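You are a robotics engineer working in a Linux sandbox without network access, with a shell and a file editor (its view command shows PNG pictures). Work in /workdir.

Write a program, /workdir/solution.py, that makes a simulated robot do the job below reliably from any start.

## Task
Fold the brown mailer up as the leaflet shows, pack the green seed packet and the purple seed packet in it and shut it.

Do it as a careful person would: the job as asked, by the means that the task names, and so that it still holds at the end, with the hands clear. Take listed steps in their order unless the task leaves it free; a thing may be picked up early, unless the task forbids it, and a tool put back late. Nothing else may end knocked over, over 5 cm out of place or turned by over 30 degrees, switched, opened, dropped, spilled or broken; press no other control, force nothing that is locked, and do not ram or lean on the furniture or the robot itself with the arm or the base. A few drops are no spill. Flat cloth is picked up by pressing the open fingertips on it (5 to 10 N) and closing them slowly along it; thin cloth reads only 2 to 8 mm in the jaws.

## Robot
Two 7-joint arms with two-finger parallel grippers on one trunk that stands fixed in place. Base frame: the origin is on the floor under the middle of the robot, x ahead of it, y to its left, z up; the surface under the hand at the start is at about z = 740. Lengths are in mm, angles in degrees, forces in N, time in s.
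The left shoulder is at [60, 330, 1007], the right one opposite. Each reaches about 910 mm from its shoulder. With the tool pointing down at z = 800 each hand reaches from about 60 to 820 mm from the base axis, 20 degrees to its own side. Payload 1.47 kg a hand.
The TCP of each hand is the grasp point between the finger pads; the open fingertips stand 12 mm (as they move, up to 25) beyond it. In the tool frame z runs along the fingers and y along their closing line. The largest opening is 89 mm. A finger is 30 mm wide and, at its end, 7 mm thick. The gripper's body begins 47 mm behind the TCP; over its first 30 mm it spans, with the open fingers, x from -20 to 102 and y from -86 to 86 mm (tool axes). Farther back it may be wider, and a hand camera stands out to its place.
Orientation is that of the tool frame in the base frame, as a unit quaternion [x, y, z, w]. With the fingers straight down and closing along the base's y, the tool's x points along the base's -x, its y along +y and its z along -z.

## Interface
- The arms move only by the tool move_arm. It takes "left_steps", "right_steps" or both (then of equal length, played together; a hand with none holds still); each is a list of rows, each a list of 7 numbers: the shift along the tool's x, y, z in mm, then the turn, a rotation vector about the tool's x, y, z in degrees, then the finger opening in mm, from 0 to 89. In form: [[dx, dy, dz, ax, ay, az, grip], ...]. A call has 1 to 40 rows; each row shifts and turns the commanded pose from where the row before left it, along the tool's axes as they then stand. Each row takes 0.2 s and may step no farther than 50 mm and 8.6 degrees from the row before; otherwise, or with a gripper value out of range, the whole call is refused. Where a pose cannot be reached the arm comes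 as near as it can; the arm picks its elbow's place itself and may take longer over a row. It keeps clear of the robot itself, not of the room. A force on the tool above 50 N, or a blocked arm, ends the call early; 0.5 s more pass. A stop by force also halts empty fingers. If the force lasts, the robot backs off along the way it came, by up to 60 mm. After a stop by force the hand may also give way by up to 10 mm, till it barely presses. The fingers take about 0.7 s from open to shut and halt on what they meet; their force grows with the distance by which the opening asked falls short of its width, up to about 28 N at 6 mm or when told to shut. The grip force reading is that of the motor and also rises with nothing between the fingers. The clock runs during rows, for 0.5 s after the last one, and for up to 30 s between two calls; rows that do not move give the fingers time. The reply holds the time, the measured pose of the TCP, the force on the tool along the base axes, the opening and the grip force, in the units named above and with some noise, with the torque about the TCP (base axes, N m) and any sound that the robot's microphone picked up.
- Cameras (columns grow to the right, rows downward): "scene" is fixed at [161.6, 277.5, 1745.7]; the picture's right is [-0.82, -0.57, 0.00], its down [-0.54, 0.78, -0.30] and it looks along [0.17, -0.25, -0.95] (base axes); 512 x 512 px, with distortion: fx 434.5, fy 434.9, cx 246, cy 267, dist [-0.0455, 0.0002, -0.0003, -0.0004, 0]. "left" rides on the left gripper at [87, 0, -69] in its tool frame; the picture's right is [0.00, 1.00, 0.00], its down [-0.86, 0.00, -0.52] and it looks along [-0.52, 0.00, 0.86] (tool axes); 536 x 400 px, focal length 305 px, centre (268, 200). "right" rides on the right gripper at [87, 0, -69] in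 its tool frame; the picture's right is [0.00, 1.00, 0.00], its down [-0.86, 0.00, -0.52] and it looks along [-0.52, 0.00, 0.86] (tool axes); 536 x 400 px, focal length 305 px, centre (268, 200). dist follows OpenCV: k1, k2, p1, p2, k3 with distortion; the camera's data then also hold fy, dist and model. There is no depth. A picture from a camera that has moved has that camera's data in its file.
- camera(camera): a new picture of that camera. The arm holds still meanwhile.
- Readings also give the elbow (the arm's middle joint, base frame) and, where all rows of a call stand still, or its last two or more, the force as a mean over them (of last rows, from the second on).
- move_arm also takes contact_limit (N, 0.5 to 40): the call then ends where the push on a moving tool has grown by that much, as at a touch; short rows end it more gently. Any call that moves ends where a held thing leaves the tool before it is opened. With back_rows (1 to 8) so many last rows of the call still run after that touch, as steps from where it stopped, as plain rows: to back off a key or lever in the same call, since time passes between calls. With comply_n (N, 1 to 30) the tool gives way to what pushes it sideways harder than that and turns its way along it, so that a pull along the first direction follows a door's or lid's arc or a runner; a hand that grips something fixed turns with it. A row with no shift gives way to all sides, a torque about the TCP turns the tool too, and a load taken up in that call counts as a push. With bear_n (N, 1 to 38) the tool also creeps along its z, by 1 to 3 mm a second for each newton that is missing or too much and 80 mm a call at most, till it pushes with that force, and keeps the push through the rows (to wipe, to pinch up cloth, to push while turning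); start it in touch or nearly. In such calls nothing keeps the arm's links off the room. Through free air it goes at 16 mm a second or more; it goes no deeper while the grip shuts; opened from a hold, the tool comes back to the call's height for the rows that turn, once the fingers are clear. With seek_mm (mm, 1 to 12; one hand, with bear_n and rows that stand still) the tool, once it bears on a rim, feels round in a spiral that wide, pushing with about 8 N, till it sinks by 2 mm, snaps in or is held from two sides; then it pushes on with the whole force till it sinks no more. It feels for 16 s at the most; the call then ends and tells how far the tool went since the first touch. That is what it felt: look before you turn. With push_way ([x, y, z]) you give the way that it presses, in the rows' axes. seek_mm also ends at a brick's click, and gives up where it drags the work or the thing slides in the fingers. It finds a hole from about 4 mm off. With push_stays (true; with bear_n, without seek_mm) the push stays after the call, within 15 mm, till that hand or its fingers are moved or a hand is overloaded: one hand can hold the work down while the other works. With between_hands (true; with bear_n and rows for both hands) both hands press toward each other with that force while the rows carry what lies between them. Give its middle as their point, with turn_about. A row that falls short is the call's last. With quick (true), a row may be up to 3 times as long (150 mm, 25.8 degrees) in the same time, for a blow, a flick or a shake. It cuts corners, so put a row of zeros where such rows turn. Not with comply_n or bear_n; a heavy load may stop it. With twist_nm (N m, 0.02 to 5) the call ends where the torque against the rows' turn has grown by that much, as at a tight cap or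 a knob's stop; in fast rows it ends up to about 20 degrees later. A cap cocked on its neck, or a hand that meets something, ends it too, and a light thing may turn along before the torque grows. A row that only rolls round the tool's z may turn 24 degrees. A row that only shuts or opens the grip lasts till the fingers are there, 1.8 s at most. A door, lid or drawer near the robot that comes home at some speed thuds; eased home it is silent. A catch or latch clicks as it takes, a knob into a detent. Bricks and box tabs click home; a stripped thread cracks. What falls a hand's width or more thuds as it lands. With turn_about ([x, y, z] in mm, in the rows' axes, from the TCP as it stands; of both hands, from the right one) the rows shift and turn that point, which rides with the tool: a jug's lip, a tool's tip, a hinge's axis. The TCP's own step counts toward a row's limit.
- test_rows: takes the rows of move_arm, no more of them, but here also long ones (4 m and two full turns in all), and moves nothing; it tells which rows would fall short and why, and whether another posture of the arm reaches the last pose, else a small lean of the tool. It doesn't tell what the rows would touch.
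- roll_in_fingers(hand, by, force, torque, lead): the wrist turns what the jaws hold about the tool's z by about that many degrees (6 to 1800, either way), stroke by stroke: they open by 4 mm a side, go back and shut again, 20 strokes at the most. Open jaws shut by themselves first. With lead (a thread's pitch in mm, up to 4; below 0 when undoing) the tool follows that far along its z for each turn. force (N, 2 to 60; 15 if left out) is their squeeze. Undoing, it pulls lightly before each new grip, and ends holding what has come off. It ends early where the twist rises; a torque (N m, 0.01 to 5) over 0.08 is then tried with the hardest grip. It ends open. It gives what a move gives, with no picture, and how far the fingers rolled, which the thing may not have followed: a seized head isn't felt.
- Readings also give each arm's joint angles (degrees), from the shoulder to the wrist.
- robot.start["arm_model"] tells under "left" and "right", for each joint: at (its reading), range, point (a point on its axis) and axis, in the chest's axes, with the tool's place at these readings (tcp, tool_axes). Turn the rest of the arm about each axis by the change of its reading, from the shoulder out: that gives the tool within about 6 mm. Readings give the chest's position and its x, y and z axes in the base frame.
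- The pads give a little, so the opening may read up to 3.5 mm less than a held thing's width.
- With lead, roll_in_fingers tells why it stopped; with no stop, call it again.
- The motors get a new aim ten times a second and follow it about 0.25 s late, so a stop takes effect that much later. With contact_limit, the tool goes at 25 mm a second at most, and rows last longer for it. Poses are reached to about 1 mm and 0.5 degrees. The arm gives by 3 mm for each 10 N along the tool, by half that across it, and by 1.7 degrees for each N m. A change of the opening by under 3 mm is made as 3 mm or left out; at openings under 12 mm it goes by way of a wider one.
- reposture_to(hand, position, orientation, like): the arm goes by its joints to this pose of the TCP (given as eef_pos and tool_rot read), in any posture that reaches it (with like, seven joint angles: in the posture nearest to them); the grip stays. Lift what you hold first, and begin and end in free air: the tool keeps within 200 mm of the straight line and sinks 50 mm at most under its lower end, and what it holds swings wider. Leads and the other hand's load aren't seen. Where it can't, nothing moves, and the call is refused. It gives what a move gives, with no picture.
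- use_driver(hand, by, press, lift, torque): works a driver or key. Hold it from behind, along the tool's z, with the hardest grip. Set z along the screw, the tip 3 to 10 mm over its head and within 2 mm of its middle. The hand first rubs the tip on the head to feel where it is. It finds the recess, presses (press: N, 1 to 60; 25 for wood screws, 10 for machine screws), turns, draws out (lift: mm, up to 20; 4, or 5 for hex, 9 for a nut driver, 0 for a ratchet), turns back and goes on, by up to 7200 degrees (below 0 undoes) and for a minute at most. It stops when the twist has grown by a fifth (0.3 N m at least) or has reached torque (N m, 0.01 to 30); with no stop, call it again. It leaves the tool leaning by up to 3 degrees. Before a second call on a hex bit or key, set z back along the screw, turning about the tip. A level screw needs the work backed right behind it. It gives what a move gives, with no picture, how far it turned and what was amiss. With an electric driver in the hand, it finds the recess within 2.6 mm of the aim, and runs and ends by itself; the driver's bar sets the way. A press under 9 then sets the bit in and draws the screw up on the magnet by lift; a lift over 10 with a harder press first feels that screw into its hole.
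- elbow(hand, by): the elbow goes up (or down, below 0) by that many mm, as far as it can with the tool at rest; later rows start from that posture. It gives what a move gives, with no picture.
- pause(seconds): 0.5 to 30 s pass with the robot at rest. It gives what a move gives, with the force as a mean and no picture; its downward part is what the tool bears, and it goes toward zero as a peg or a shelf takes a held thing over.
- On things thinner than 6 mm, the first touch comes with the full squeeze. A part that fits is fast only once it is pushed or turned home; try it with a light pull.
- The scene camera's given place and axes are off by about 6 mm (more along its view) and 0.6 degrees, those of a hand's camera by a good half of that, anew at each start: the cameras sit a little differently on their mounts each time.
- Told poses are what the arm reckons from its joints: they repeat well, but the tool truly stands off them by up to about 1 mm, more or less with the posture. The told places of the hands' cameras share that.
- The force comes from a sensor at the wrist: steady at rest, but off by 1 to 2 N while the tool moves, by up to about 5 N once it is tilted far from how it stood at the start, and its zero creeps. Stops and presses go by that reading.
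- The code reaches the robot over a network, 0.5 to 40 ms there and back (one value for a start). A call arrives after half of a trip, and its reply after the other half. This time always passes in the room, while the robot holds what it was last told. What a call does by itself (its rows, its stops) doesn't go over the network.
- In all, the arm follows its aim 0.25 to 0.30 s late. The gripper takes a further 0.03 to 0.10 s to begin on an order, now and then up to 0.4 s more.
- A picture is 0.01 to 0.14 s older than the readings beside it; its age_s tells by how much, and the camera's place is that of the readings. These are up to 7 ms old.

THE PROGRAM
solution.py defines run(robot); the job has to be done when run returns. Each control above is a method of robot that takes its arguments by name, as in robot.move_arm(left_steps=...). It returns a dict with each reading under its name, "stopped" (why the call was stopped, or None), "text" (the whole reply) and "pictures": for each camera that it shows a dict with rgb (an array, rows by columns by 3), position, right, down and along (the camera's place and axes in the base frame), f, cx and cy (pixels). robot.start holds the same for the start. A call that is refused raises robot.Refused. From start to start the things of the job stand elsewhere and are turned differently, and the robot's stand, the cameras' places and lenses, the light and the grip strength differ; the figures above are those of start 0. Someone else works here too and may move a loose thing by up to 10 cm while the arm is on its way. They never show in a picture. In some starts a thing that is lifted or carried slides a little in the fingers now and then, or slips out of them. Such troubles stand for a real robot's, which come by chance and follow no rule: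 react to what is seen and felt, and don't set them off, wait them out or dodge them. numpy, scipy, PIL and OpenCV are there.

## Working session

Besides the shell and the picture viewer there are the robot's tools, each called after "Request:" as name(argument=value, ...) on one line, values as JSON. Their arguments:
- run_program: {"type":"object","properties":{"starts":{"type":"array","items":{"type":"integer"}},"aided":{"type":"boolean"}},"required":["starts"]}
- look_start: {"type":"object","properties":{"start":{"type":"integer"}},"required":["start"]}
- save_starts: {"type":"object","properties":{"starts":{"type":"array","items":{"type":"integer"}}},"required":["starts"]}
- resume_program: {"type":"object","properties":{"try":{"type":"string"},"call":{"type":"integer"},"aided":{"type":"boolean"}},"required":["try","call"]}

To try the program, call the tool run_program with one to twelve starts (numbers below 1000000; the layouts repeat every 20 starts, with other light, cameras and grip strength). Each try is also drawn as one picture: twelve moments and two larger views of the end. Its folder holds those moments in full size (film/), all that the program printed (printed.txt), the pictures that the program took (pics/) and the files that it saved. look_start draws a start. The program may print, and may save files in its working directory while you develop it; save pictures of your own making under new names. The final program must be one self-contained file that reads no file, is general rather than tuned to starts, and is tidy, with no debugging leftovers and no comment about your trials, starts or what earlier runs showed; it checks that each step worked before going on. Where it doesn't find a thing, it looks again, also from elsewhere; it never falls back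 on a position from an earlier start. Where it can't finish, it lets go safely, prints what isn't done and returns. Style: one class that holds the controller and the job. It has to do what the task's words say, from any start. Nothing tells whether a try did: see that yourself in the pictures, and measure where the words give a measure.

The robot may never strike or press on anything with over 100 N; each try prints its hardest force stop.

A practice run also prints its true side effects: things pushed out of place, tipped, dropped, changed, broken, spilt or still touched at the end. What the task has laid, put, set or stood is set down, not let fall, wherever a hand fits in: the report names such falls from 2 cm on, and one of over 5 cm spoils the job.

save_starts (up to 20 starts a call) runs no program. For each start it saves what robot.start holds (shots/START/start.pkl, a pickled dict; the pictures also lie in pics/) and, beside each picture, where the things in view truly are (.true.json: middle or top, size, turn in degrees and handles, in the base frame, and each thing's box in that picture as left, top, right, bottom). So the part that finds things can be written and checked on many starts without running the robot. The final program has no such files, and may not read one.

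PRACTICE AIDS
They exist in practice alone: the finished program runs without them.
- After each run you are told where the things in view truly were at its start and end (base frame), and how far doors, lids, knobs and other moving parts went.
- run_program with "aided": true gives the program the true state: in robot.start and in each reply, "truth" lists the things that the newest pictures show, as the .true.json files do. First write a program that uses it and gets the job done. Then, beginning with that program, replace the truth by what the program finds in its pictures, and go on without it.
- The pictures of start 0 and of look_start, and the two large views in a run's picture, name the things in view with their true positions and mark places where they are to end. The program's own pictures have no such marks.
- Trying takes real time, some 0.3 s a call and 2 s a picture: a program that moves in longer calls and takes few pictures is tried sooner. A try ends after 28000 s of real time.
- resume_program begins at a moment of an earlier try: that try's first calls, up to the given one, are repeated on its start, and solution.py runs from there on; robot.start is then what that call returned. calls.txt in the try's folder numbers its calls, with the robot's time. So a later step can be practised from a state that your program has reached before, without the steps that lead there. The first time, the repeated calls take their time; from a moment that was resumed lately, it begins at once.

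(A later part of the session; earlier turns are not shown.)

```bash
cd /workdir; cat src/d_vision.py src/d2_finding.py
```

```text
    # ----------------------------------------------------------------------------- seeing

    def snap(self, hand):
        """A new picture of a hand's camera, with what is needed to measure in it."""
        picture = self.call('camera', camera=hand)['pictures'][hand]
        view = dict(picture, hand=hand, hands=[hand_boxes(self.measured(h)) for h in SIGN],
                    axes=np.array([picture['right'], picture['down'], picture['along']]))
        return self.develop(view)

    def develop(self, view):
        """Adds maps of card, table, the flutes in cut edges and the packets' colours to a view."""
        rgb = cv2.GaussianBlur(np.float32(view['rgb']), (0, 0), 0.7) * self.white[view['hand']]
        red, green, blue = cv2.split(np.float32(rgb))
        light = red + green + blue + 1
        warmth, greenness = (red - blue) / light, green / light
        plain = (greenness > 0.29) & (greenness < 0.43) & (light > 90)
        slope_y, slope_x = np.gradient(np.log(light + 40))
        a, b, c = (cv2.GaussianBlur(q, (0, 0), 1.6) for q in (slope_x ** 2, slope_x * slope_y, slope_y ** 2))
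        corners = np.sqrt(np.maximum((a + c) / 2 - np.hypot((a - c) / 2, b), 0))
        view.update(warmth=warmth,
                    card=np.float32(plain & (warmth > 0.08)),
                    table=np.float32(plain & (warmth < -0.04) & (blue - red > 9)),
                    flutes=np.float32(np.clip(corners / 0.04 - 0.25, 0, 2)),
                    green=np.float32((green > 1.1 * red + 5) & (green > 1.15 * blue + 5) & (light > 80)),
                    purple=np.float32((red > 1.03 * green + 3) & (blue > 1.1 * green + 8) & (light > 60)))
        return view

    def project(self, view, points, mount=None):
        """Pixels of base-frame points; mount holds the camera's small shift and turn."""
        mount = self.mount[view['hand']] if mount is None else mount
        seen = (points - view['position']) @ view['axes'].T
        seen = seen + np.cross(np.radians(mount[3:]), seen) + mount[:3]
        x, y = np.moveaxis(np.clip(seen[..., :2] / np.maximum(seen[..., 2:], 1e-3), -2, 2), -1, 0)
        if view.get('dist') is not None:
            k1, k2, p1, p2, k3 = view['dist']
            r2 = x * x + y * y
            grow = 1 + r2 * (k1 + r2 * (k2 + r2 * k3))
            x, y = (x * grow + 2 * p1 * x * y + p2 * (r2 + 2 * x * x),
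                    y * grow + 2 * p2 * x * y + p1 * (r2 + 2 * y * y))
        return np.stack([x * view['f'] + view['cx'], y * view.get('fy', view['f']) + view['cy']], -1) - 0.5

    def shape(self, place=None, angles=None):
        """The panels' rotations and shifts in the base frame."""
        x, y, yaw = self.place if place is None else place
        rotations, shifts = folded(self.angles if angles is None else angles)
        return turn(Z, yaw) @ rotations, shifts @ turn(Z, -yaw) + vec(x, y, self.table)

    def edges(self, view, shape, among=slice(None)):
        """The outline samples that a view shows: those against the table, and fluted ones facing it.

        Returns their panels, flat points, pixels, outward directions in the picture, and which of
        them stand against the table.
        """
        panels, flat = EDGE_PANEL[among], EDGE_POINT[among]
        eye, points = vec(*view['position']), carried(shape, panels, flat)
        outward, face = np.einsum('nij,nj->ni', shape[0][panels], EDGE_NORMAL[among]), shape[0][panels, :, 2]
        distance, rays = np.linalg.norm(points - eye, axis=1), unit(points - eye)
        across = unit(np.cross(np.cross(face, outward), rays))
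        across *= np.where(dot(across, outward) < 0, -1, 1)[:, None]
        behind = card_depth(shape, eye, unit(points + 4.5 * across - eye))
        fluted = EDGE_FLUTED[among] & (dot(outward, rays) < -0.7) & (behind > distance + 8) & (distance > 120)
        free = np.isinf(behind) & ~fluted
        shown = (free | fluted) & (card_depth(shape, eye, rays) > distance - 5)
        for boxes in view['hands']:
            shown &= box_depth(boxes, eye, rays, 3) > distance
        flat = flat + np.outer(free * np.sign(dot(across, face)), Z * CARD / 2)
        points = carried(shape, panels, flat)
        pixels = self.project(view, points)
        shown &= np.all((pixels > 6) & (pixels < vec(*view['flutes'].shape[::-1]) - 7), axis=1)
        normals = unit(self.project(view, points + across) - pixels)
        return panels[shown], flat[shown], pixels[shown], normals[shown], free[shown]

    @staticmethod
    def match_edges(view, pixels, normals, free, span):
        """How far out from each pixel the picture's edge lies, and whether there is one."""
        steps = np.arange(-span - 3, span + 3.1, 0.5)
        line = pixels[:, None] + steps[:, None] * normals[:, None]
        warmth, card, table, flutes = (sample(view[key], line) for key in ('warmth', 'card', 'table', 'flutes'))
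        border = np.clip((warmth[:, 4:-8] - warmth[:, 8:-4]) / 0.16, 0, None) * card[:, :-12] * table[:, 12:]
        strength = np.where(free[:, None], border, flutes[:, 6:-6])
        steps = steps[6:-6]
        best = (strength * (1 - 0.4 * np.abs(steps) / span)).argmax(1)
        weight = strength ** 2 * (np.abs(steps - steps[best, None]) <= 1.5) + 1e-9
        return weight @ steps / weight.sum(1), strength[np.arange(len(best)), best] > 0.3

    def fit(self, views, spans=(9, 5, 3), calibrate=False):
        """Adjusts the mailer's place and fold angles, or the camera mounts, to the views' edges.

        Returns the share of the edges in view that the pictures bear out.
        """
        names = [] if calibrate else [n for n in NAMES if self.angles[n] and not n.endswith('rim')]
        hands = list(SIGN) if calibrate else []
        values = np.r_[self.place, [self.angles[n] for n in names], np.ravel([self.mount[h] for h in hands])]
        prior = np.r_[values[:3 + len(names)], np.zeros(6 * len(hands))]
        leeway = np.r_[50, 50, 30, [2.5] * len(names), [3, 3, 6, 0.4, 0.4, 0.4] * len(hands)]

        def unpack(v):
            return (v[:3], {**self.angles, **dict(zip(names, v[3:]))},
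                    {**self.mount, **dict(zip(hands, v[3 + len(names):].reshape(-1, 6)))})

        def misses(v):
            place, angles, mount = unpack(v)
            shape = self.shape(place, angles)
            return np.concatenate([
                dot(self.project(view, carried(shape, panels, flat), mount[view['hand']]) - targets, normals)
                for view, panels, flat, targets, normals in matches])

        for span in spans:
            matches, expected = [], 0
            for view in views:
                panels, flat, pixels, normals, free = self.edges(view, self.shape())
                offset, found = self.match_edges(view, pixels, normals, free, span)
                targets = pixels + offset[:, None] * normals
                matches.append((view, panels[found], flat[found], targets[found], normals[found]))
                known = sum(sample(view[key], pixels + 4 * normals) for key in ('card', 'table')) > 0.5
                expected += (found | known).sum()
            miss = misses(values)
            if len(miss) < 30:
                return 0.0
            slopes = np.column_stack([(misses(values + 0.01 * e) - miss) / 0.01 for e in np.eye(len(values))])
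            change = np.zeros(len(values))
            for width in np.linspace(span, span / 3, 6):
                weight = 0.3 / (1 + ((miss + slopes @ change) / width) ** 2) ** 2
                change = np.linalg.solve(slopes.T * weight @ slopes + np.diag(leeway ** -2.0),
                                         (prior - values) / leeway ** 2 - slopes.T * weight @ miss)
            values = values + change
            self.place, self.angles, self.mount = unpack(values)
        return (np.abs(misses(values)) < 1.5).sum() / expected

    def search(self, views, middle, extent):
        """Moves the mailer to the place within middle +- extent where it covers card best."""
        points = carried(folded(self.angles), FACE_PANEL[::2], FACE_POINT[::2])
        maps = [cv2.blur(1.5 * view['card'] - 0.5 * view['table'] - 0.5, (7, 7)) for view in views]
        for extent, step in ((extent, (20, 20, 12)), ((20, 20, 12), (5, 5, 3))):
            places = middle + grid(*(np.arange(-e, e + 1, s) for e, s in zip(extent, step)))
            scores = [sum(sample(image, self.project(view, spread(points, part) + self.table * Z), -0.4).sum(1)
                          for view, image in zip(views, maps))
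                      for part in np.array_split(places, len(places) // 2000 + 1)]
            middle = places[np.concatenate(scores).argmax()]
        self.place = vec(*middle[:2], wrap(middle[2]))

    def silhouette(self, view, solids):
        """The pixels covered by convex solids, each given by its corners."""
        covered = np.zeros(view['card'].shape, np.uint8)
        for corners in solids:
            cv2.fillConvexPoly(covered, cv2.convexHull(np.int32(16 * self.project(view, corners))), 1, shift=4)
        return covered > 0

    def scan(self, view, name, low, high):
        """Sets a fold's angle to the one between low and high that the view bears out best."""
        hands = np.vstack([box_points(boxes, CORNERS) for boxes in view['hands']]).reshape(-1, 8, 3)
        ahead = ((hands - view['position']) @ view['axes'][2]).min(1) > 10
        evidence = (2 * view['card'] - 1) * ~self.silhouette(view, hands[ahead])
        among = np.isin(EDGE_PANEL, hanging_on(name))
        angles, scores = np.arange(low, high + 1, 2.0), []
        for angle in angles:
            shape = self.shape(angles={**self.angles, name: angle})
            _, _, pixels, _, free = self.edges(view, shape, among)
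            flutes = np.minimum(sample(view['flutes'], pixels[~free]), 1) - 0.5
            covered = self.silhouette(view, [corners @ rotation.T + shift
                                             for corners, rotation, shift in zip(PANEL_CORNERS, *shape)])
            scores.append(flutes.sum() + evidence[covered].sum() / 20 - 0.03 * abs(angle - self.angles[name]))
        self.angles[name] = angles[np.argmax(scores)]

    def glance(self, hand, *folds):
        """Measures the mailer from where the hand stands; folds are (name, low, high) to search.

        False, with nothing changed, if the picture doesn't bear the result out.
        """
        view = self.snap(hand)
        place, angles = self.place, dict(self.angles)
        for moved_away in (False, True):
            if moved_away:
                self.search([view], place, (120, 120, 48))
            self.fit([view], (14, 7))
            for name, low, high in folds:
                self.scan(view, name, low, high)
            if self.fit([view]) > 0.55:
                self.note_packets([view])
                return True
            self.place, self.angles = place, dict(angles)
        return False

    def look(self, hand, *folds):
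        """Measures the mailer from above, trying other places if need be."""
        s = SIGN[hand]
        eyes = [(-15, 110 * s, 330), (-100, 130 * s, 330), (-15, 200 * s, 320), (-150, 40 * s, 360), (90, 160 * s, 350)]
        if not self.duty[OTHER[hand]]:
            self.withdraw(OTHER[hand])
        for first in range(3):
            poses = [self.world(looking(vec(*eye), (0, 35 * s, 20), azimuth * s))
                     for eye in eyes[first:] + eyes[:first] for azimuth in (90, 50, 0, -45)]
            self.travel(hand, *(pose for pose, spare in zip(poses, self.spare(hand, poses)) if spare > 15))
            if self.glance(hand, *folds):
                return
        raise RuntimeError('the mailer is not seen as it should be')

    def overview(self, sides, x=440):
        """Pictures of the table from high up, each hand at the given y."""
        views = []
        for hand, y in sides.items():
            eye = vec(x, y, self.table + 450)
            self.travel(hand, *(looking(eye, eye - Z, azimuth, 89) for azimuth in (0, 30, -30)))
            views.append(self.snap(hand))
            self.set_grip(hand, 0)
            views.append(self.snap(hand))
        return views

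    def survey(self):
        """Finds the flat blank, calibrates both cameras on it, and maps the table."""
        views = []
        self.place = None
        for hand in SIGN:
            self.straighten(hand, self.home(hand))
        for left, right, x in ((270, -150, 440), (80, -330, 520), (450, 20, 520)):
            views += self.overview({'right': right, 'left': left} if right < 0 else {'left': left, 'right': right}, x)
            self.search(views[::2], vec(450, 50, 0), (280, 460, 180))
            if self.fit(views[::2], (14, 9, 6)) > 0.3:
                break
            self.place = None
        else:
            raise RuntimeError('no flat mailer in sight')
        self.angles = dict.fromkeys(NAMES, 0.0)
        for hand in SIGN:
            self.withdraw(OTHER[hand])
            shoulder, middle = self.arms[hand]['point'][0], self.world((vec(60, 0, 330), np.eye(3), 0))[0]
            away = (middle - shoulder) * (1, 1, 0)
            eye = middle - max(0, np.linalg.norm(away) - 560) * unit(away)
            for way in (-1, 1):
                self.travel(hand, *(looking(eye, eye - Z, bearing(away) + way * a) for a in (70, 50, 30)))
                views.append(self.snap(hand))
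        self.balance(views)
        self.survey_views = views
        self.calibrate()
        self.blocked[:] = True
        self.note_packets(views)
        self.map_table(views)

    def balance(self, views):
        """Takes each camera's colour cast out, by the colour of the card."""
        points = carried(self.shape(), FACE_PANEL, FACE_POINT)
        for hand in SIGN:
            colours = []
            for view in (v for v in views if v['hand'] == hand):
                pixels = self.project(view, points)
                pixels = np.round(pixels[sample(view['card'], pixels) > 0.99]).astype(int)
                colours += list(view['rgb'][pixels[:, 1], pixels[:, 0]])
            if len(colours) > 50:
                self.white[hand] = vec(175, 145, 103) / np.median(colours, axis=0)
        for view in views:
            self.develop(view)

    def calibrate(self):
        if self.fit(self.survey_views, (12, 9, 6, 4, 3), calibrate=True) < 0.75:
            self.mount = {hand: np.zeros(6) for hand in SIGN}
            raise RuntimeError('the pictures of the blank do not agree')

    def map_table(self, views):
        """Marks as blocked all that no view shows to be bare table, mailer or packet."""
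        floor = np.dstack([MAP_POINTS, np.full(self.blocked.shape, self.table)])
        bare = np.any([sample(view['table'], self.project(view, floor)) > 0.9 for view in views], axis=0)
        bare = cv2.morphologyEx(np.uint8(bare), cv2.MORPH_OPEN, np.ones((2, 2), np.uint8)) > 0
        own = distance_to(map_of(np.vstack([mailer_points(self.shape())]
                                           + [packet_points(p) for p in self.packets.values()]))) < 13
        free = cv2.morphologyEx(np.uint8(bare | own), cv2.MORPH_CLOSE, np.ones((5, 5), np.uint8))
        parts = cv2.connectedComponents(free)[1]
        free = parts == map_value(parts, self.place)
        top = cv2.fillConvexPoly(np.zeros(free.shape, np.uint8), cv2.convexHull(cv2.findNonZero(np.uint8(free & bare))), 1)
        # Between the robot and the table's front edge there is neither table nor obstacle.
        front = np.where(top.any(0), top.argmax(0), len(top))
        front = np.minimum(front, np.median(front[front < len(top)]) + 4)
        self.support = distance_to(top == 0) > 8
        self.blocked = ~free & (np.arange(len(top))[:, None] > front + 1)
        self.heights = self.height_map(0)

    def height_map(self, margin):
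        """How high the hands must keep: things near free table count as low, those further in as tall."""
        inside = distance_to(distance_to(self.blocked) > margin)
        return np.where(inside > 0, np.clip(1.4 * inside, 100, 260), -2.0)

    def with_packets(self, heights, margin=5):
        held = list(self.load.values()) + self.packed
        loose = [packet_points(place) for colour, place in self.packets.items() if colour not in held]
        if not loose:
            return heights
        return np.maximum(heights, np.where(distance_to(map_of(np.vstack(loose))) <= margin, PACKET[2], -2))

    def packet_overlap(self, view, outline, middle, axes):
        """Intersection over union of a blob's outline and a packet's, as the view would show it."""
        hull = cv2.convexHull(np.float32(self.project(view, middle + (CORNERS * PACKET / 2) @ axes.T)))
        shared = cv2.intersectConvexConvex(hull, outline)[0]
        return shared / (cv2.contourArea(hull) + cv2.contourArea(outline) - shared + 1e-9)

    @staticmethod
    def blobs(view, colour):
        """Convex outlines of the patches of a colour."""
        mask = cv2.morphologyEx(np.uint8(view[colour]), cv2.MORPH_OPEN, np.ones((2, 2), np.uint8))
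        mask = cv2.morphologyEx(mask, cv2.MORPH_CLOSE, np.ones((7, 7), np.uint8))
        hulls = map(cv2.convexHull, cv2.findContours(mask, cv2.RETR_EXTERNAL, cv2.CHAIN_APPROX_SIMPLE)[0])
        return [np.float32(hull) for hull in hulls if cv2.contourArea(hull) > 600]

    @staticmethod
    def climb(score, start, step):
        """The values near start with the best score, and that score."""
        simplex = start + np.vstack([np.zeros(len(start)), np.diag(step)])
        best = minimize(lambda v: -score(v), start, method='Nelder-Mead',
                        options=dict(initial_simplex=simplex, xatol=0.2, fatol=1e-3))
        return best.x, -best.fun

    def in_mailer(self, x, y):
        return (turn(Z, -self.place[2]) @ vec(x - self.place[0], y - self.place[1], 0))[:2]

    def in_box(self, x, y):
        return bool(np.all(np.abs(self.in_mailer(x, y)) < (49, 72)))

    def floor_at(self, x, y):
        """The height of what a packet lies on there."""
        return self.table + self.in_box(x, y) * (CARD + PACKET[2] * len(self.packed))

    def find_packet(self, view, colour):
        """(match, place) for each packet of a colour that a view shows lying flat, the best first."""
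        found = []
        for outline in self.blobs(view, colour):
            corners = outline.reshape(-1, 2)
            middle = corners.mean(0)
            ray = vec(*(middle - (view['cx'], view['cy'])) / view['f'], 1) @ view['axes']
            x, y = self.place[:2]
            for _ in range(2):
                z = self.floor_at(x, y) + PACKET[2] / 2
                x, y, _ = view['position'] + ray * (z - view['position'][2]) / min(ray[2], -0.1)
            ring = middle + (corners - middle) * 1.25
            if sum(sample(view[key], ring) for key in ('table', 'card')).mean() < 0.5 and not self.in_box(x, y):
                continue

            def score(v):
                return self.packet_overlap(view, outline, vec(v[0], v[1], z), turn(Z, v[2]))

            start = max((vec(x, y, yaw) for yaw in range(0, 180, 20)), key=score)
            if score(start) > 0.4:
                place, match = self.climb(score, start, (6, 6, 10))
                if match > (0.7 if self.in_box(x, y) else 0.84):
                    found.append((match, place))
        return sorted(found, key=lambda f: -f[0])

    def note_packets(self, views):
        """Keeps the places of the loose packets up to date."""
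        for colour in COLOURS:
            if colour not in self.packed and colour not in self.load.values():
                found = [f for view in views for f in self.find_packet(view, colour)]
                if found:
                    self.packets[colour] = max(found, key=lambda f: f[0])[1]

    # --------------------------------------------------------------------------- planning

    def postures(self, hand, poses, places):
        """For mailer-frame poses at each place: the degrees to spare, and the arm's links in that frame."""
        turns, origins = turn(Z, places[:, 2])[:, None], places * (1, 1, 0) + self.table * Z
        positions = spread(np.array([p[0] for p in poses]), places) + self.table * Z
        joints, spare = self.solve(hand, positions.reshape(-1, 3),
                                   (turns @ np.array([p[1] for p in poses])).reshape(-1, 3, 3))
        spare = spare.reshape(len(places), -1).min(1)
        spare[np.ptp(joints[:, 6].reshape(len(places), -1), axis=1) > 150] = -1
        links = self.links(hand, joints).reshape(len(places), len(poses), -1, 3)
        return spare, (links - origins[:, None, None]) @ turns

    def workable(self, hand, strokes, places, least):
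        """Those places at which the arms can make the strokes, with so many degrees and mm to spare."""
        for poses, hold in strokes:
            if not len(places):
                break
            spare, links = self.postures(hand, poses, places)
            if hold:
                other_spare, other_links = self.postures(OTHER[hand], [hold], places)
                rooms = [arm_room(hand_boxes(pose), links[:, k], hand_boxes(hold), other_links[:, 0]) - 10
                         for k, pose in enumerate(poses)]
                spare = np.min([spare, other_spare, *rooms], axis=0)
            places = places[spare > least]
        return places

    def is_flat(self):
        return self.angles['front wall'] < 45

    def carriers(self, place):
        """The hands that can take the mailer to a place: both while it is flat, else one, or none."""
        places = self.place + np.linspace(0, 1, 4)[:, None] * (place - self.place)
        if self.is_flat():
            return list(SIGN) * (len(self.workable('left', [([slide_hold(1)], slide_hold(-1))], places, 3)) == 4)
        for hand in sorted(SIGN, key=lambda h: (self.duty[h] != 'pinch', -SIGN[h] * place[1])):
            poses = [self.world(wall_pinch(SIGN[hand], bool(self.packed)), p) for p in places]
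            if self.postures(hand, [self.local(pose) for pose in poses], self.place[None])[0][0] > 8:
                return [hand]
        return []

    def best_place(self, step, side, heights, least):
        """(cost, place, points swept) for the nearest place with room and reach for a step, or None."""
        strokes, feet = needs(step, SIGN[side])
        body = mailer_points(folded(self.angles))[::3]
        cloud = np.vstack([body] + [box_points(hand_boxes(pose), CORNERS)
                                    for poses, hold in strokes for pose in poses + [hold] if pose])
        places = np.vstack([self.place, grid(np.arange(280, 561, 15), np.arange(-200, 361, 15), np.arange(-40, 61, 10))])
        places = places[map_value(self.support, spread(np.c_[feet, np.zeros(len(feet))], places)).all(1)]
        for place in self.shunned:
            places = places[apart(places, place) > 45]
        for points in (cloud[::7], cloud):
            places = places[(points[:, 2] + 1 > map_value(heights, spread(points, places))).all(1)]
        for batch in np.array_split(places[np.argsort(apart(places, self.place))], len(places) // 60 + 1):
            for place in self.workable(side, strokes, batch, least):
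                # On its way the flat blank may turn less than the hands do.
                shares = np.linspace(0, 1, 6)[:, None]
                shares = np.vstack([shares * (1, 1, 1), shares * (0.9, 0.9, 0.6 if self.is_flat() else 1)])
                passed = spread(body, self.place + shares * (place - self.place))
                crossed = (passed[..., 2] < map_value(heights, passed)).sum(1)
                if apart(place, self.place) == 0 or (crossed.max() <= crossed[0] and self.carriers(place)):
                    return apart(place, self.place), place, np.vstack([*passed, spread(cloud, place)[0]])
        return None

    def station(self, step, sides):
        """Puts the mailer where one of these hands can do a step, and returns that hand.

        Packets that leave no such place are moved out of the way first.
        """
        for spare_packets, margin, least in ((True, 10, 15), (True, 8, 9), (False, 10, 12), (False, 3, 6)):
            heights = self.height_map(margin)
            heights = self.with_packets(heights, margin + 3) if spare_packets else heights
            plans = {side: self.best_place(step, side, heights, least) for side in sides}
            plans = {side: plan for side, plan in plans.items() if plan}
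            if plans:
                break
        else:
            raise RuntimeError('there is no room on the table for this step')
        side = min(plans, key=lambda s: plans[s][0] + 60 * (self.duty[s] == 'pinch'))
        cost, place, swept = plans[side]
        if not spare_packets:
            room = distance_to(map_of(swept[swept[:, 2] < PACKET[2] + 8]))
            for colour in list(self.packets):
                if colour not in self.packed and map_value(room, packet_points(self.packets[colour])).min() < 16:
                    self.park(colour, room, place)
        for _ in range(5):
            if cost < 12 or not self.carriers(place):
                break
            self.bring(place)
            cost = apart(self.place, place)
        if cost > 20:
            raise RuntimeError('the mailer does not follow the hands')
        return side
```

```bash
cd /workdir; sed -n 1,330p src/e_job.py
```

```text
    # ---------------------------------------------------------------- holding the mailer

    def hover(self, hand, pose):
        """Takes a hand to a mailer-frame pose, and makes sure there that the mailer hasn't moved."""
        confirmed = False
        for _ in range(4):
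            place = self.place
            self.travel(hand, self.world(pose))
            if self.duty[OTHER[hand]] or confirmed:
                return
            if not self.glance(hand):
                self.look(hand)
                confirmed = np.abs(self.place - place).max() < 5
            elif np.abs(self.place - place).max() < 5:
                self.place = place
                return
        raise RuntimeError('the mailer does not keep its place')

    def hold(self, hand, pose, push):
        """Presses the mailer down on the table."""
        self.hover(hand, moved(pose, 55 * Z))
        self.go(hand, [moved(pose, 15 * Z)], step=20)
        self.tare(hand)
        self.duty[hand] = 'press'
        self.go(hand, [moved(pose, -8 * Z)], step=4, limit=3)
        self.bear(hand, push)
        return lowest_tip(self.local(self.measured(hand)))[2] - lowest_tip(pose)[2]

    def pinch(self, hand):
        """Takes the front wall between the fingers; the other hand then lets go of it."""
        if self.duty[hand] == 'pinch':
            return
        s = SIGN[hand]
        pose = opened(wall_pinch(s, bool(self.packed)), 40)
        entry = moved(pose, -30 * cosd(self.angles['front wall']) * X)
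        self.hover(hand, moved(entry, (0, 14 * s, 60)))
        self.duty[hand] = 'pinch'
        self.ease(hand, [entry], limit=8)
        self.go(hand, [opened(pose, 14)])
        self.tare(hand)
        if not 1.2 < self.set_grip(hand, 0) < 6:
            raise RuntimeError('the fingers missed the front wall')
        self.angles['front wall'] = 90.0
        if self.duty[OTHER[hand]] == 'pinch':
            self.let_go(OTHER[hand])
        self.bear(hand, 8, level=False)

    def let_go(self, hand):
        if self.duty[hand] == 'pinch':
            self.nudge(hand, 2 * Z)
            self.set_grip(hand, 30)
            self.nudge(hand, (0, 15 * SIGN[hand], 65), step=20)
        elif self.duty[hand]:
            self.bear(hand, 5)
            self.nudge(hand, 45 * Z, step=12)
        self.duty[hand] = None

    def bring(self, place):
        """Slides the mailer to a place: by its front wall, or pressed under both hands while flat."""
        hands = self.carriers(place)
        if len(hands) == 1:
            self.pinch(hands[0])
            self.withdraw(OTHER[hands[0]])
            self.nudge(hands[0], 3 * Z)
        else:
            for hand in hands:
                self.hold(hand, slide_hold(SIGN[hand]), 8)
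        places = self.place + np.linspace(0, 1, 7)[1:, None] * (place - self.place)
        self.move({hand: [self.world(self.local(self.aim[hand]), p) for p in places] for hand in hands},
                  step=12, sweep=4)
        self.place = place
        for hand in hands:
            if self.duty[hand] == 'press':
                self.let_go(hand)
            elif self.reading[hand + '_width'] < 1.2:
                raise RuntimeError('the front wall slipped out of the fingers')
            else:
                self.bear(hand, 8, level=False)
        self.look(self.idle_hand())

    def drive_home(self, hand, poses, most, seconds):
        """Drives a fold on until it resists, and holds it there so that the crease sets."""
        for pose in poses:
            self.go(hand, [pose], step=8)
            if np.linalg.norm(self.force(hand)) > most:
                break
        self.call('pause', seconds=seconds)

    def check(self, name, least):
        if self.angles[name] < least:
            raise RuntimeError(f'the {name} stands at {self.angles[name]:.0f} degrees only')

    # ---------------------------------------------------------------------------- folding

    def fold_front(self, attempt):
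        """A pad bites the front wall's edge and lifts it; the finger then folds it well over."""
        if attempt:
            self.look('right', ('front wall', 0, 100))
        hand = self.station('front', SIGN)
        s, holder = SIGN[hand], OTHER[hand]
        height = self.hold(holder, BASE_HOLD, 25) + 0.9
        if abs(height) > 1.5 and not attempt:
            self.table += height
            self.calibrate()
        self.travel(hand, self.world(moved(front_bite(s), (-6, 0, 70))))
        self.glance(hand)
        if self.angles['front wall'] < 25 and not any(self.lift_edge(hand, bite) for bite in (11, 13, 15)):
            raise RuntimeError('the front wall does not come up')
        start = max(15, self.angles['front wall'] - 15)
        self.go(hand, [moved(front_push(s, start), (-14, 0, 30)), moved(front_push(s, start), -8 * X)], step=15)
        self.tare(hand)
        self.go(hand, [front_push(s, a) for a in np.arange(start, 141, 5)], step=8)
        self.drive_home(hand, [front_push(s, a) for a in (145, 149, 153, 157)], 15, 15 + 5 * attempt)
        self.go(hand, [front_push(s, a) for a in range(145, 60, -10)], step=12)
        self.nudge(hand, 60 * Z)
        self.angles.update({'front wall': 85.0, 'left front ear': -14.0, 'right front ear': -14.0})
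        self.look(hand, ('front wall', 0, 100))
        self.check('front wall', 72)
        self.let_go(holder)

    def lift_edge(self, hand, bite):
        """True if the edge has stayed on the pad all the way up."""
        pose = moved(front_bite(SIGN[hand]), -6 * X)
        self.go(hand, [moved(pose, 25 * Z), moved(pose, 5 * Z)], step=15)
        self.tare(hand)
        self.nudge(hand, -6 * Z, step=3)
        self.bear(hand, 2.5, level=False)
        self.nudge(hand, 6 * X, step=3)
        for _ in range(10):
            push, _, weight = self.force(hand) * (-1, 1, 1)
            missing = bite - (push - 0.5 * max(0, weight))
            if missing < 0.7:
                break
            self.nudge(hand, (min(2, 0.6 * missing), 0, np.clip(0.2 * (weight - 2), -0.5, 0.5)))
        pose = self.local(self.aim[hand])
        self.go(hand, [moved(pose, (60 - 60 * cosd(a), 0, 60 * sind(a) + 1)) for a in (12, 24, 36, 48)], step=20)
        lifted = self.force(hand)[0] < -1.2
        self.nudge(hand, (-38, 0, 0), step=10)
        return lifted

    def fold_back(self, attempt):
        """The crease is broken by swinging the base up; then the wall is pushed well over."""
        self.look('right' if attempt else self.idle_hand(), ('back wall', 0, 100), ('front wall', 40, 100))
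        hand = self.station('back', SIGN)
        s, holder = SIGN[hand], OTHER[hand]
        self.pinch(hand)
        self.look(holder)
        if self.angles['back wall'] < 25:
            self.hold(holder, back_hold(-s), 18)
            grasp = moved(self.local(self.aim[hand]), 2 * Z)
            self.go(hand, [base_raised(grasp, a) for a in range(0, 101, 10)], step=15, rest=10)
            self.go(hand, [base_raised(grasp, a) for a in range(90, 29, -10)], step=15)
            self.let_go(holder)
            self.go(hand, [base_raised(grasp, a) for a in (20, 10, 0)], step=10)
            self.angles['back wall'] = 40.0
            self.look(holder, ('back wall', 0, 70))
            self.check('back wall', 25)
        self.hold(holder, side_hold(-s), 25)
        self.let_go(hand)
        self.look(hand)
        start = min(self.angles['back wall'] - 8, 65)
        entry = back_entry(s, start)
        self.travel(hand, self.world(entry[0]))
        self.go(hand, entry[1:])
        self.tare(hand)
        self.go(hand, [back_push(s, a) for a in np.arange(start, 141, 5)], step=15)
        self.drive_home(hand, [back_push(s, a) for a in (145, 149, 153, 157)], 13, 15 + 5 * attempt)
        self.go(hand, back_retreat(s), step=12)
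        self.angles.update({'back wall': 85.0, 'left back ear': -7.0, 'right back ear': -7.0})
        self.look(hand, ('back wall', 20, 100))
        self.check('back wall', 80)
        self.pinch(hand)
        self.let_go(holder)

    def idle_hand(self):
        return min(SIGN, key=lambda hand: (self.duty[hand] is not None, -SIGN[hand] * self.place[1]))

    def take_up(self, step, sides, *folds):
        """Readies a step on one of these sides: the mailer placed, and pinched by the other hand."""
        hand = self.station(step, sides)
        self.pinch(OTHER[hand])
        self.look(hand, *((f'{hand} {name}', low, high) for name, low, high in folds))
        return hand

    def sides_without(self, part):
        return [side for side in SIGN if f'{side} {part}' not in self.done]

    def fold_ears(self, attempt):
        """A fingertip sweeps each ear of one side almost flat against its wall."""
        if attempt:
            self.look(self.idle_hand())
        hand = self.take_up('ears', self.sides_without('ears'), ('front ear', -50, 120), ('back ear', -50, 120))
        self.turn_ears_in(hand)
        self.done.add(f'{hand} ears')

    def turn_ears_in(self, hand):
        s, ears = SIGN[hand], {f'{hand} back ear': 1, f'{hand} front ear': -1}
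        for seconds in (6, 20, 30):
            short = [name for name in ears if self.angles[name] < 85]
            if not short:
                return
            for name in short:
                start = np.clip(self.angles[name] - 25, -60, 30)
                way = [ear_push(s, ears[name], a) for a in (*np.linspace(start, 90, 10), *range(95, 166, 10))]
                self.travel(hand, self.world(ear_entry(s, ears[name], start)))
                self.go(hand, way[:1], step=15)
                self.go(hand, way[1:], step=10)
                self.call('pause', seconds=seconds)
                self.go(hand, way[-2:9:-1] + [moved(way[10], (0, 15 * s, 5)), moved(way[10], (0, 60 * s, 70))], step=15)
                self.angles[name] = 92.0
            self.look(hand, *((name, -50, 120) for name in ears))
        for name in ears:
            self.check(name, 80)

    def fold_side(self, attempt):
        """Stands one side wall up, rolls its inner wall down over the ears and seats the tab."""
        sides = self.sides_without('side')
        if attempt:
            self.look(self.idle_hand(), *((f'{side} {part}', 0, 100) for side in sides for part in ('wall', 'inner wall')))
        begun = [side for side in sides if self.angles[f'{side} wall'] > 30]
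        hand = self.take_up('side', begun or sides)
        s, wall = SIGN[hand], f'{hand} wall'
        if self.angles[wall] < 30:
            self.look(hand, (f'{hand} front ear', 40, 120), (f'{hand} back ear', 40, 120))
            self.turn_ears_in(hand)
        if self.angles[wall] < LATCHED and len(sides) == 2:
            self.right_back_wall(hand)
        if self.angles[wall] < 30:
            self.stand_side_up(hand)
        if self.angles[wall] < LATCHED:
            self.clicked = False
            self.roll_side_in(hand, 10 + 5 * attempt)
        else:
            astride = opened(side_clamp(s)[0], 30)
            self.travel(hand, self.world(moved(astride, 66 * Z)))
            self.tare(hand)
            self.ease(hand, [astride])
        self.drag_tab_down(hand)
        self.seat_tab(hand)
        if not self.clicked and attempt < 3:
            raise RuntimeError(f'the {hand} tab has not clicked home')
        self.done.add(f'{hand} side')

    def right_back_wall(self, hand):
        """While the back wall leans back, its ears stand in the way of the rims."""
        way = back_righting(SIGN[hand])
        self.travel(hand, self.world(way[0]))
        self.go(hand, way[1:], step=15, rest=25)
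        self.go(hand, way[-2::-1], step=20)
        self.angles['back wall'] = 85.0

    def stand_side_up(self, hand):
        """The holding hand tips the mailer, so that the other can get under its side."""
        s, holder, wall = SIGN[hand], OTHER[hand], f'{hand} wall'
        sweep, grasp = side_sweep(s), self.local(self.aim[holder])
        self.travel(hand, self.world(moved(sweep[0], 60 * Z)))
        tilted = moved(swung(grasp, -78.5 * s * Y, turn(X, 10 * s)), 2 * Z)
        self.move({hand: [self.world(sweep[0])], holder: [self.world(tilted)]}, step=15, sweep=3)
        self.go(hand, sweep[1:2], step=10)
        self.move({hand: [self.world(sweep[2])], holder: [self.world(grasp)]}, sweep=3)
        self.bear(holder, 12, level=False)
        self.go(hand, sweep[3:5], step=10)
        self.ease(hand, sweep[5:], limit=15, rest=15)
        self.go(hand, sweep[-2:5:-1] + [side_pose(s, 130, 100, 45, 0), side_pose(s, 170, 130, 45, 0)], step=15)
        self.angles.update({wall: 50.0, f'{hand} rim': 35.0, f'{hand} inner wall': 5.0})
        self.look(hand, (wall, 0, 90), (f'{hand} inner wall', 0, 70))
        self.check(wall, 30)

    def roll_side_in(self, hand, seconds):
        """The rim's crease is set first: it then presses the tab into its slot as that comes over it."""
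        s = SIGN[hand]
        catch = side_catch(s)
        self.travel(hand, self.world(moved(catch[0], (0, 10 * s, 55))))
        self.go(hand, catch[:1], step=15)
        self.tare(hand)
        self.ease(hand, catch[1:], limit=15)
        self.drive_home(hand, rim_crease(s), 10, seconds)
        for pose in side_roll(s):
            self.ease(hand, [pose], limit=20, sweep=4)

    def drag_tab_down(self, hand):
        """Clamped against the ears, the inner wall has its tab over the slot; the pads drag it in."""
        wall = f'{hand} wall'
        self.set_grip(hand, 0)
        self.go(hand, side_clamp(SIGN[hand]), sweep=2, rest=1)
        top = self.measured(hand)[0][2]
        for _ in range(12):
            push = self.force(hand)
            if top - self.measured(hand)[0][2] > 3 or np.linalg.norm(push) > 40:
                break
            self.nudge(hand, 0.1 * push * (1, 1, 0) - np.clip(0.25 * (42 - push[2]), 1, 3) * Z)
        self.move({hand: [opened(self.measured(hand), 0)]})
        self.set_grip(hand, 25)
        self.nudge(hand, 66 * Z, step=20)
        self.angles.update({f'{hand} {part}': 90.0 for part in ('wall', 'rim', 'inner wall', 'front ear', 'back ear')})
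        self.look(hand, (wall, 30, 94))
        if self.angles[wall] < LATCHED:
            self.angles.update({f'{hand} rim': 55.0, f'{hand} inner wall': 60.0})
            raise RuntimeError(f'the {hand} side springs open again')
        self.angles[wall] = 90.0

    def seat_tab(self, hand):
        """Presses on the rim, so that the tab goes all the way home."""
        self.travel(hand, *map(self.world, over_rim(SIGN[hand])))
        self.nudge(hand, -27 * Z, step=8)
        self.tare(hand)
        self.bear(hand, 22, level=False)
        if not self.clicked:
            self.bear(hand, 34, level=False)
        self.nudge(hand, 40 * Z, step=15)
        self.angles['back wall'] = 90.0
        self.look(hand, (f'{hand} wall', 30, 94))
        self.check(f'{hand} wall', LATCHED)
        self.angles[f'{hand} wall'] = 90.0

    # ---------------------------------------------------------------------------- packing

    def seek_packet(self, colour):
        """Looks over the table, from several places, for a packet that isn't where it was."""
        self.packets.pop(colour, None)
        for hand, y, x in (('right', -150, 440), ('left', 250, 440), ('right', -300, 520), ('right', 30, 360)):
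            if not self.duty[hand]:
                self.note_packets(self.overview({hand: y}, x))
            if colour in self.packets:
                return
        raise RuntimeError(f'the {colour} packet is not in sight')

    def grips_for(self, colour, hands):
        """(hand, pose) of the grips on a packet that the arms can make, the roomiest first."""
```

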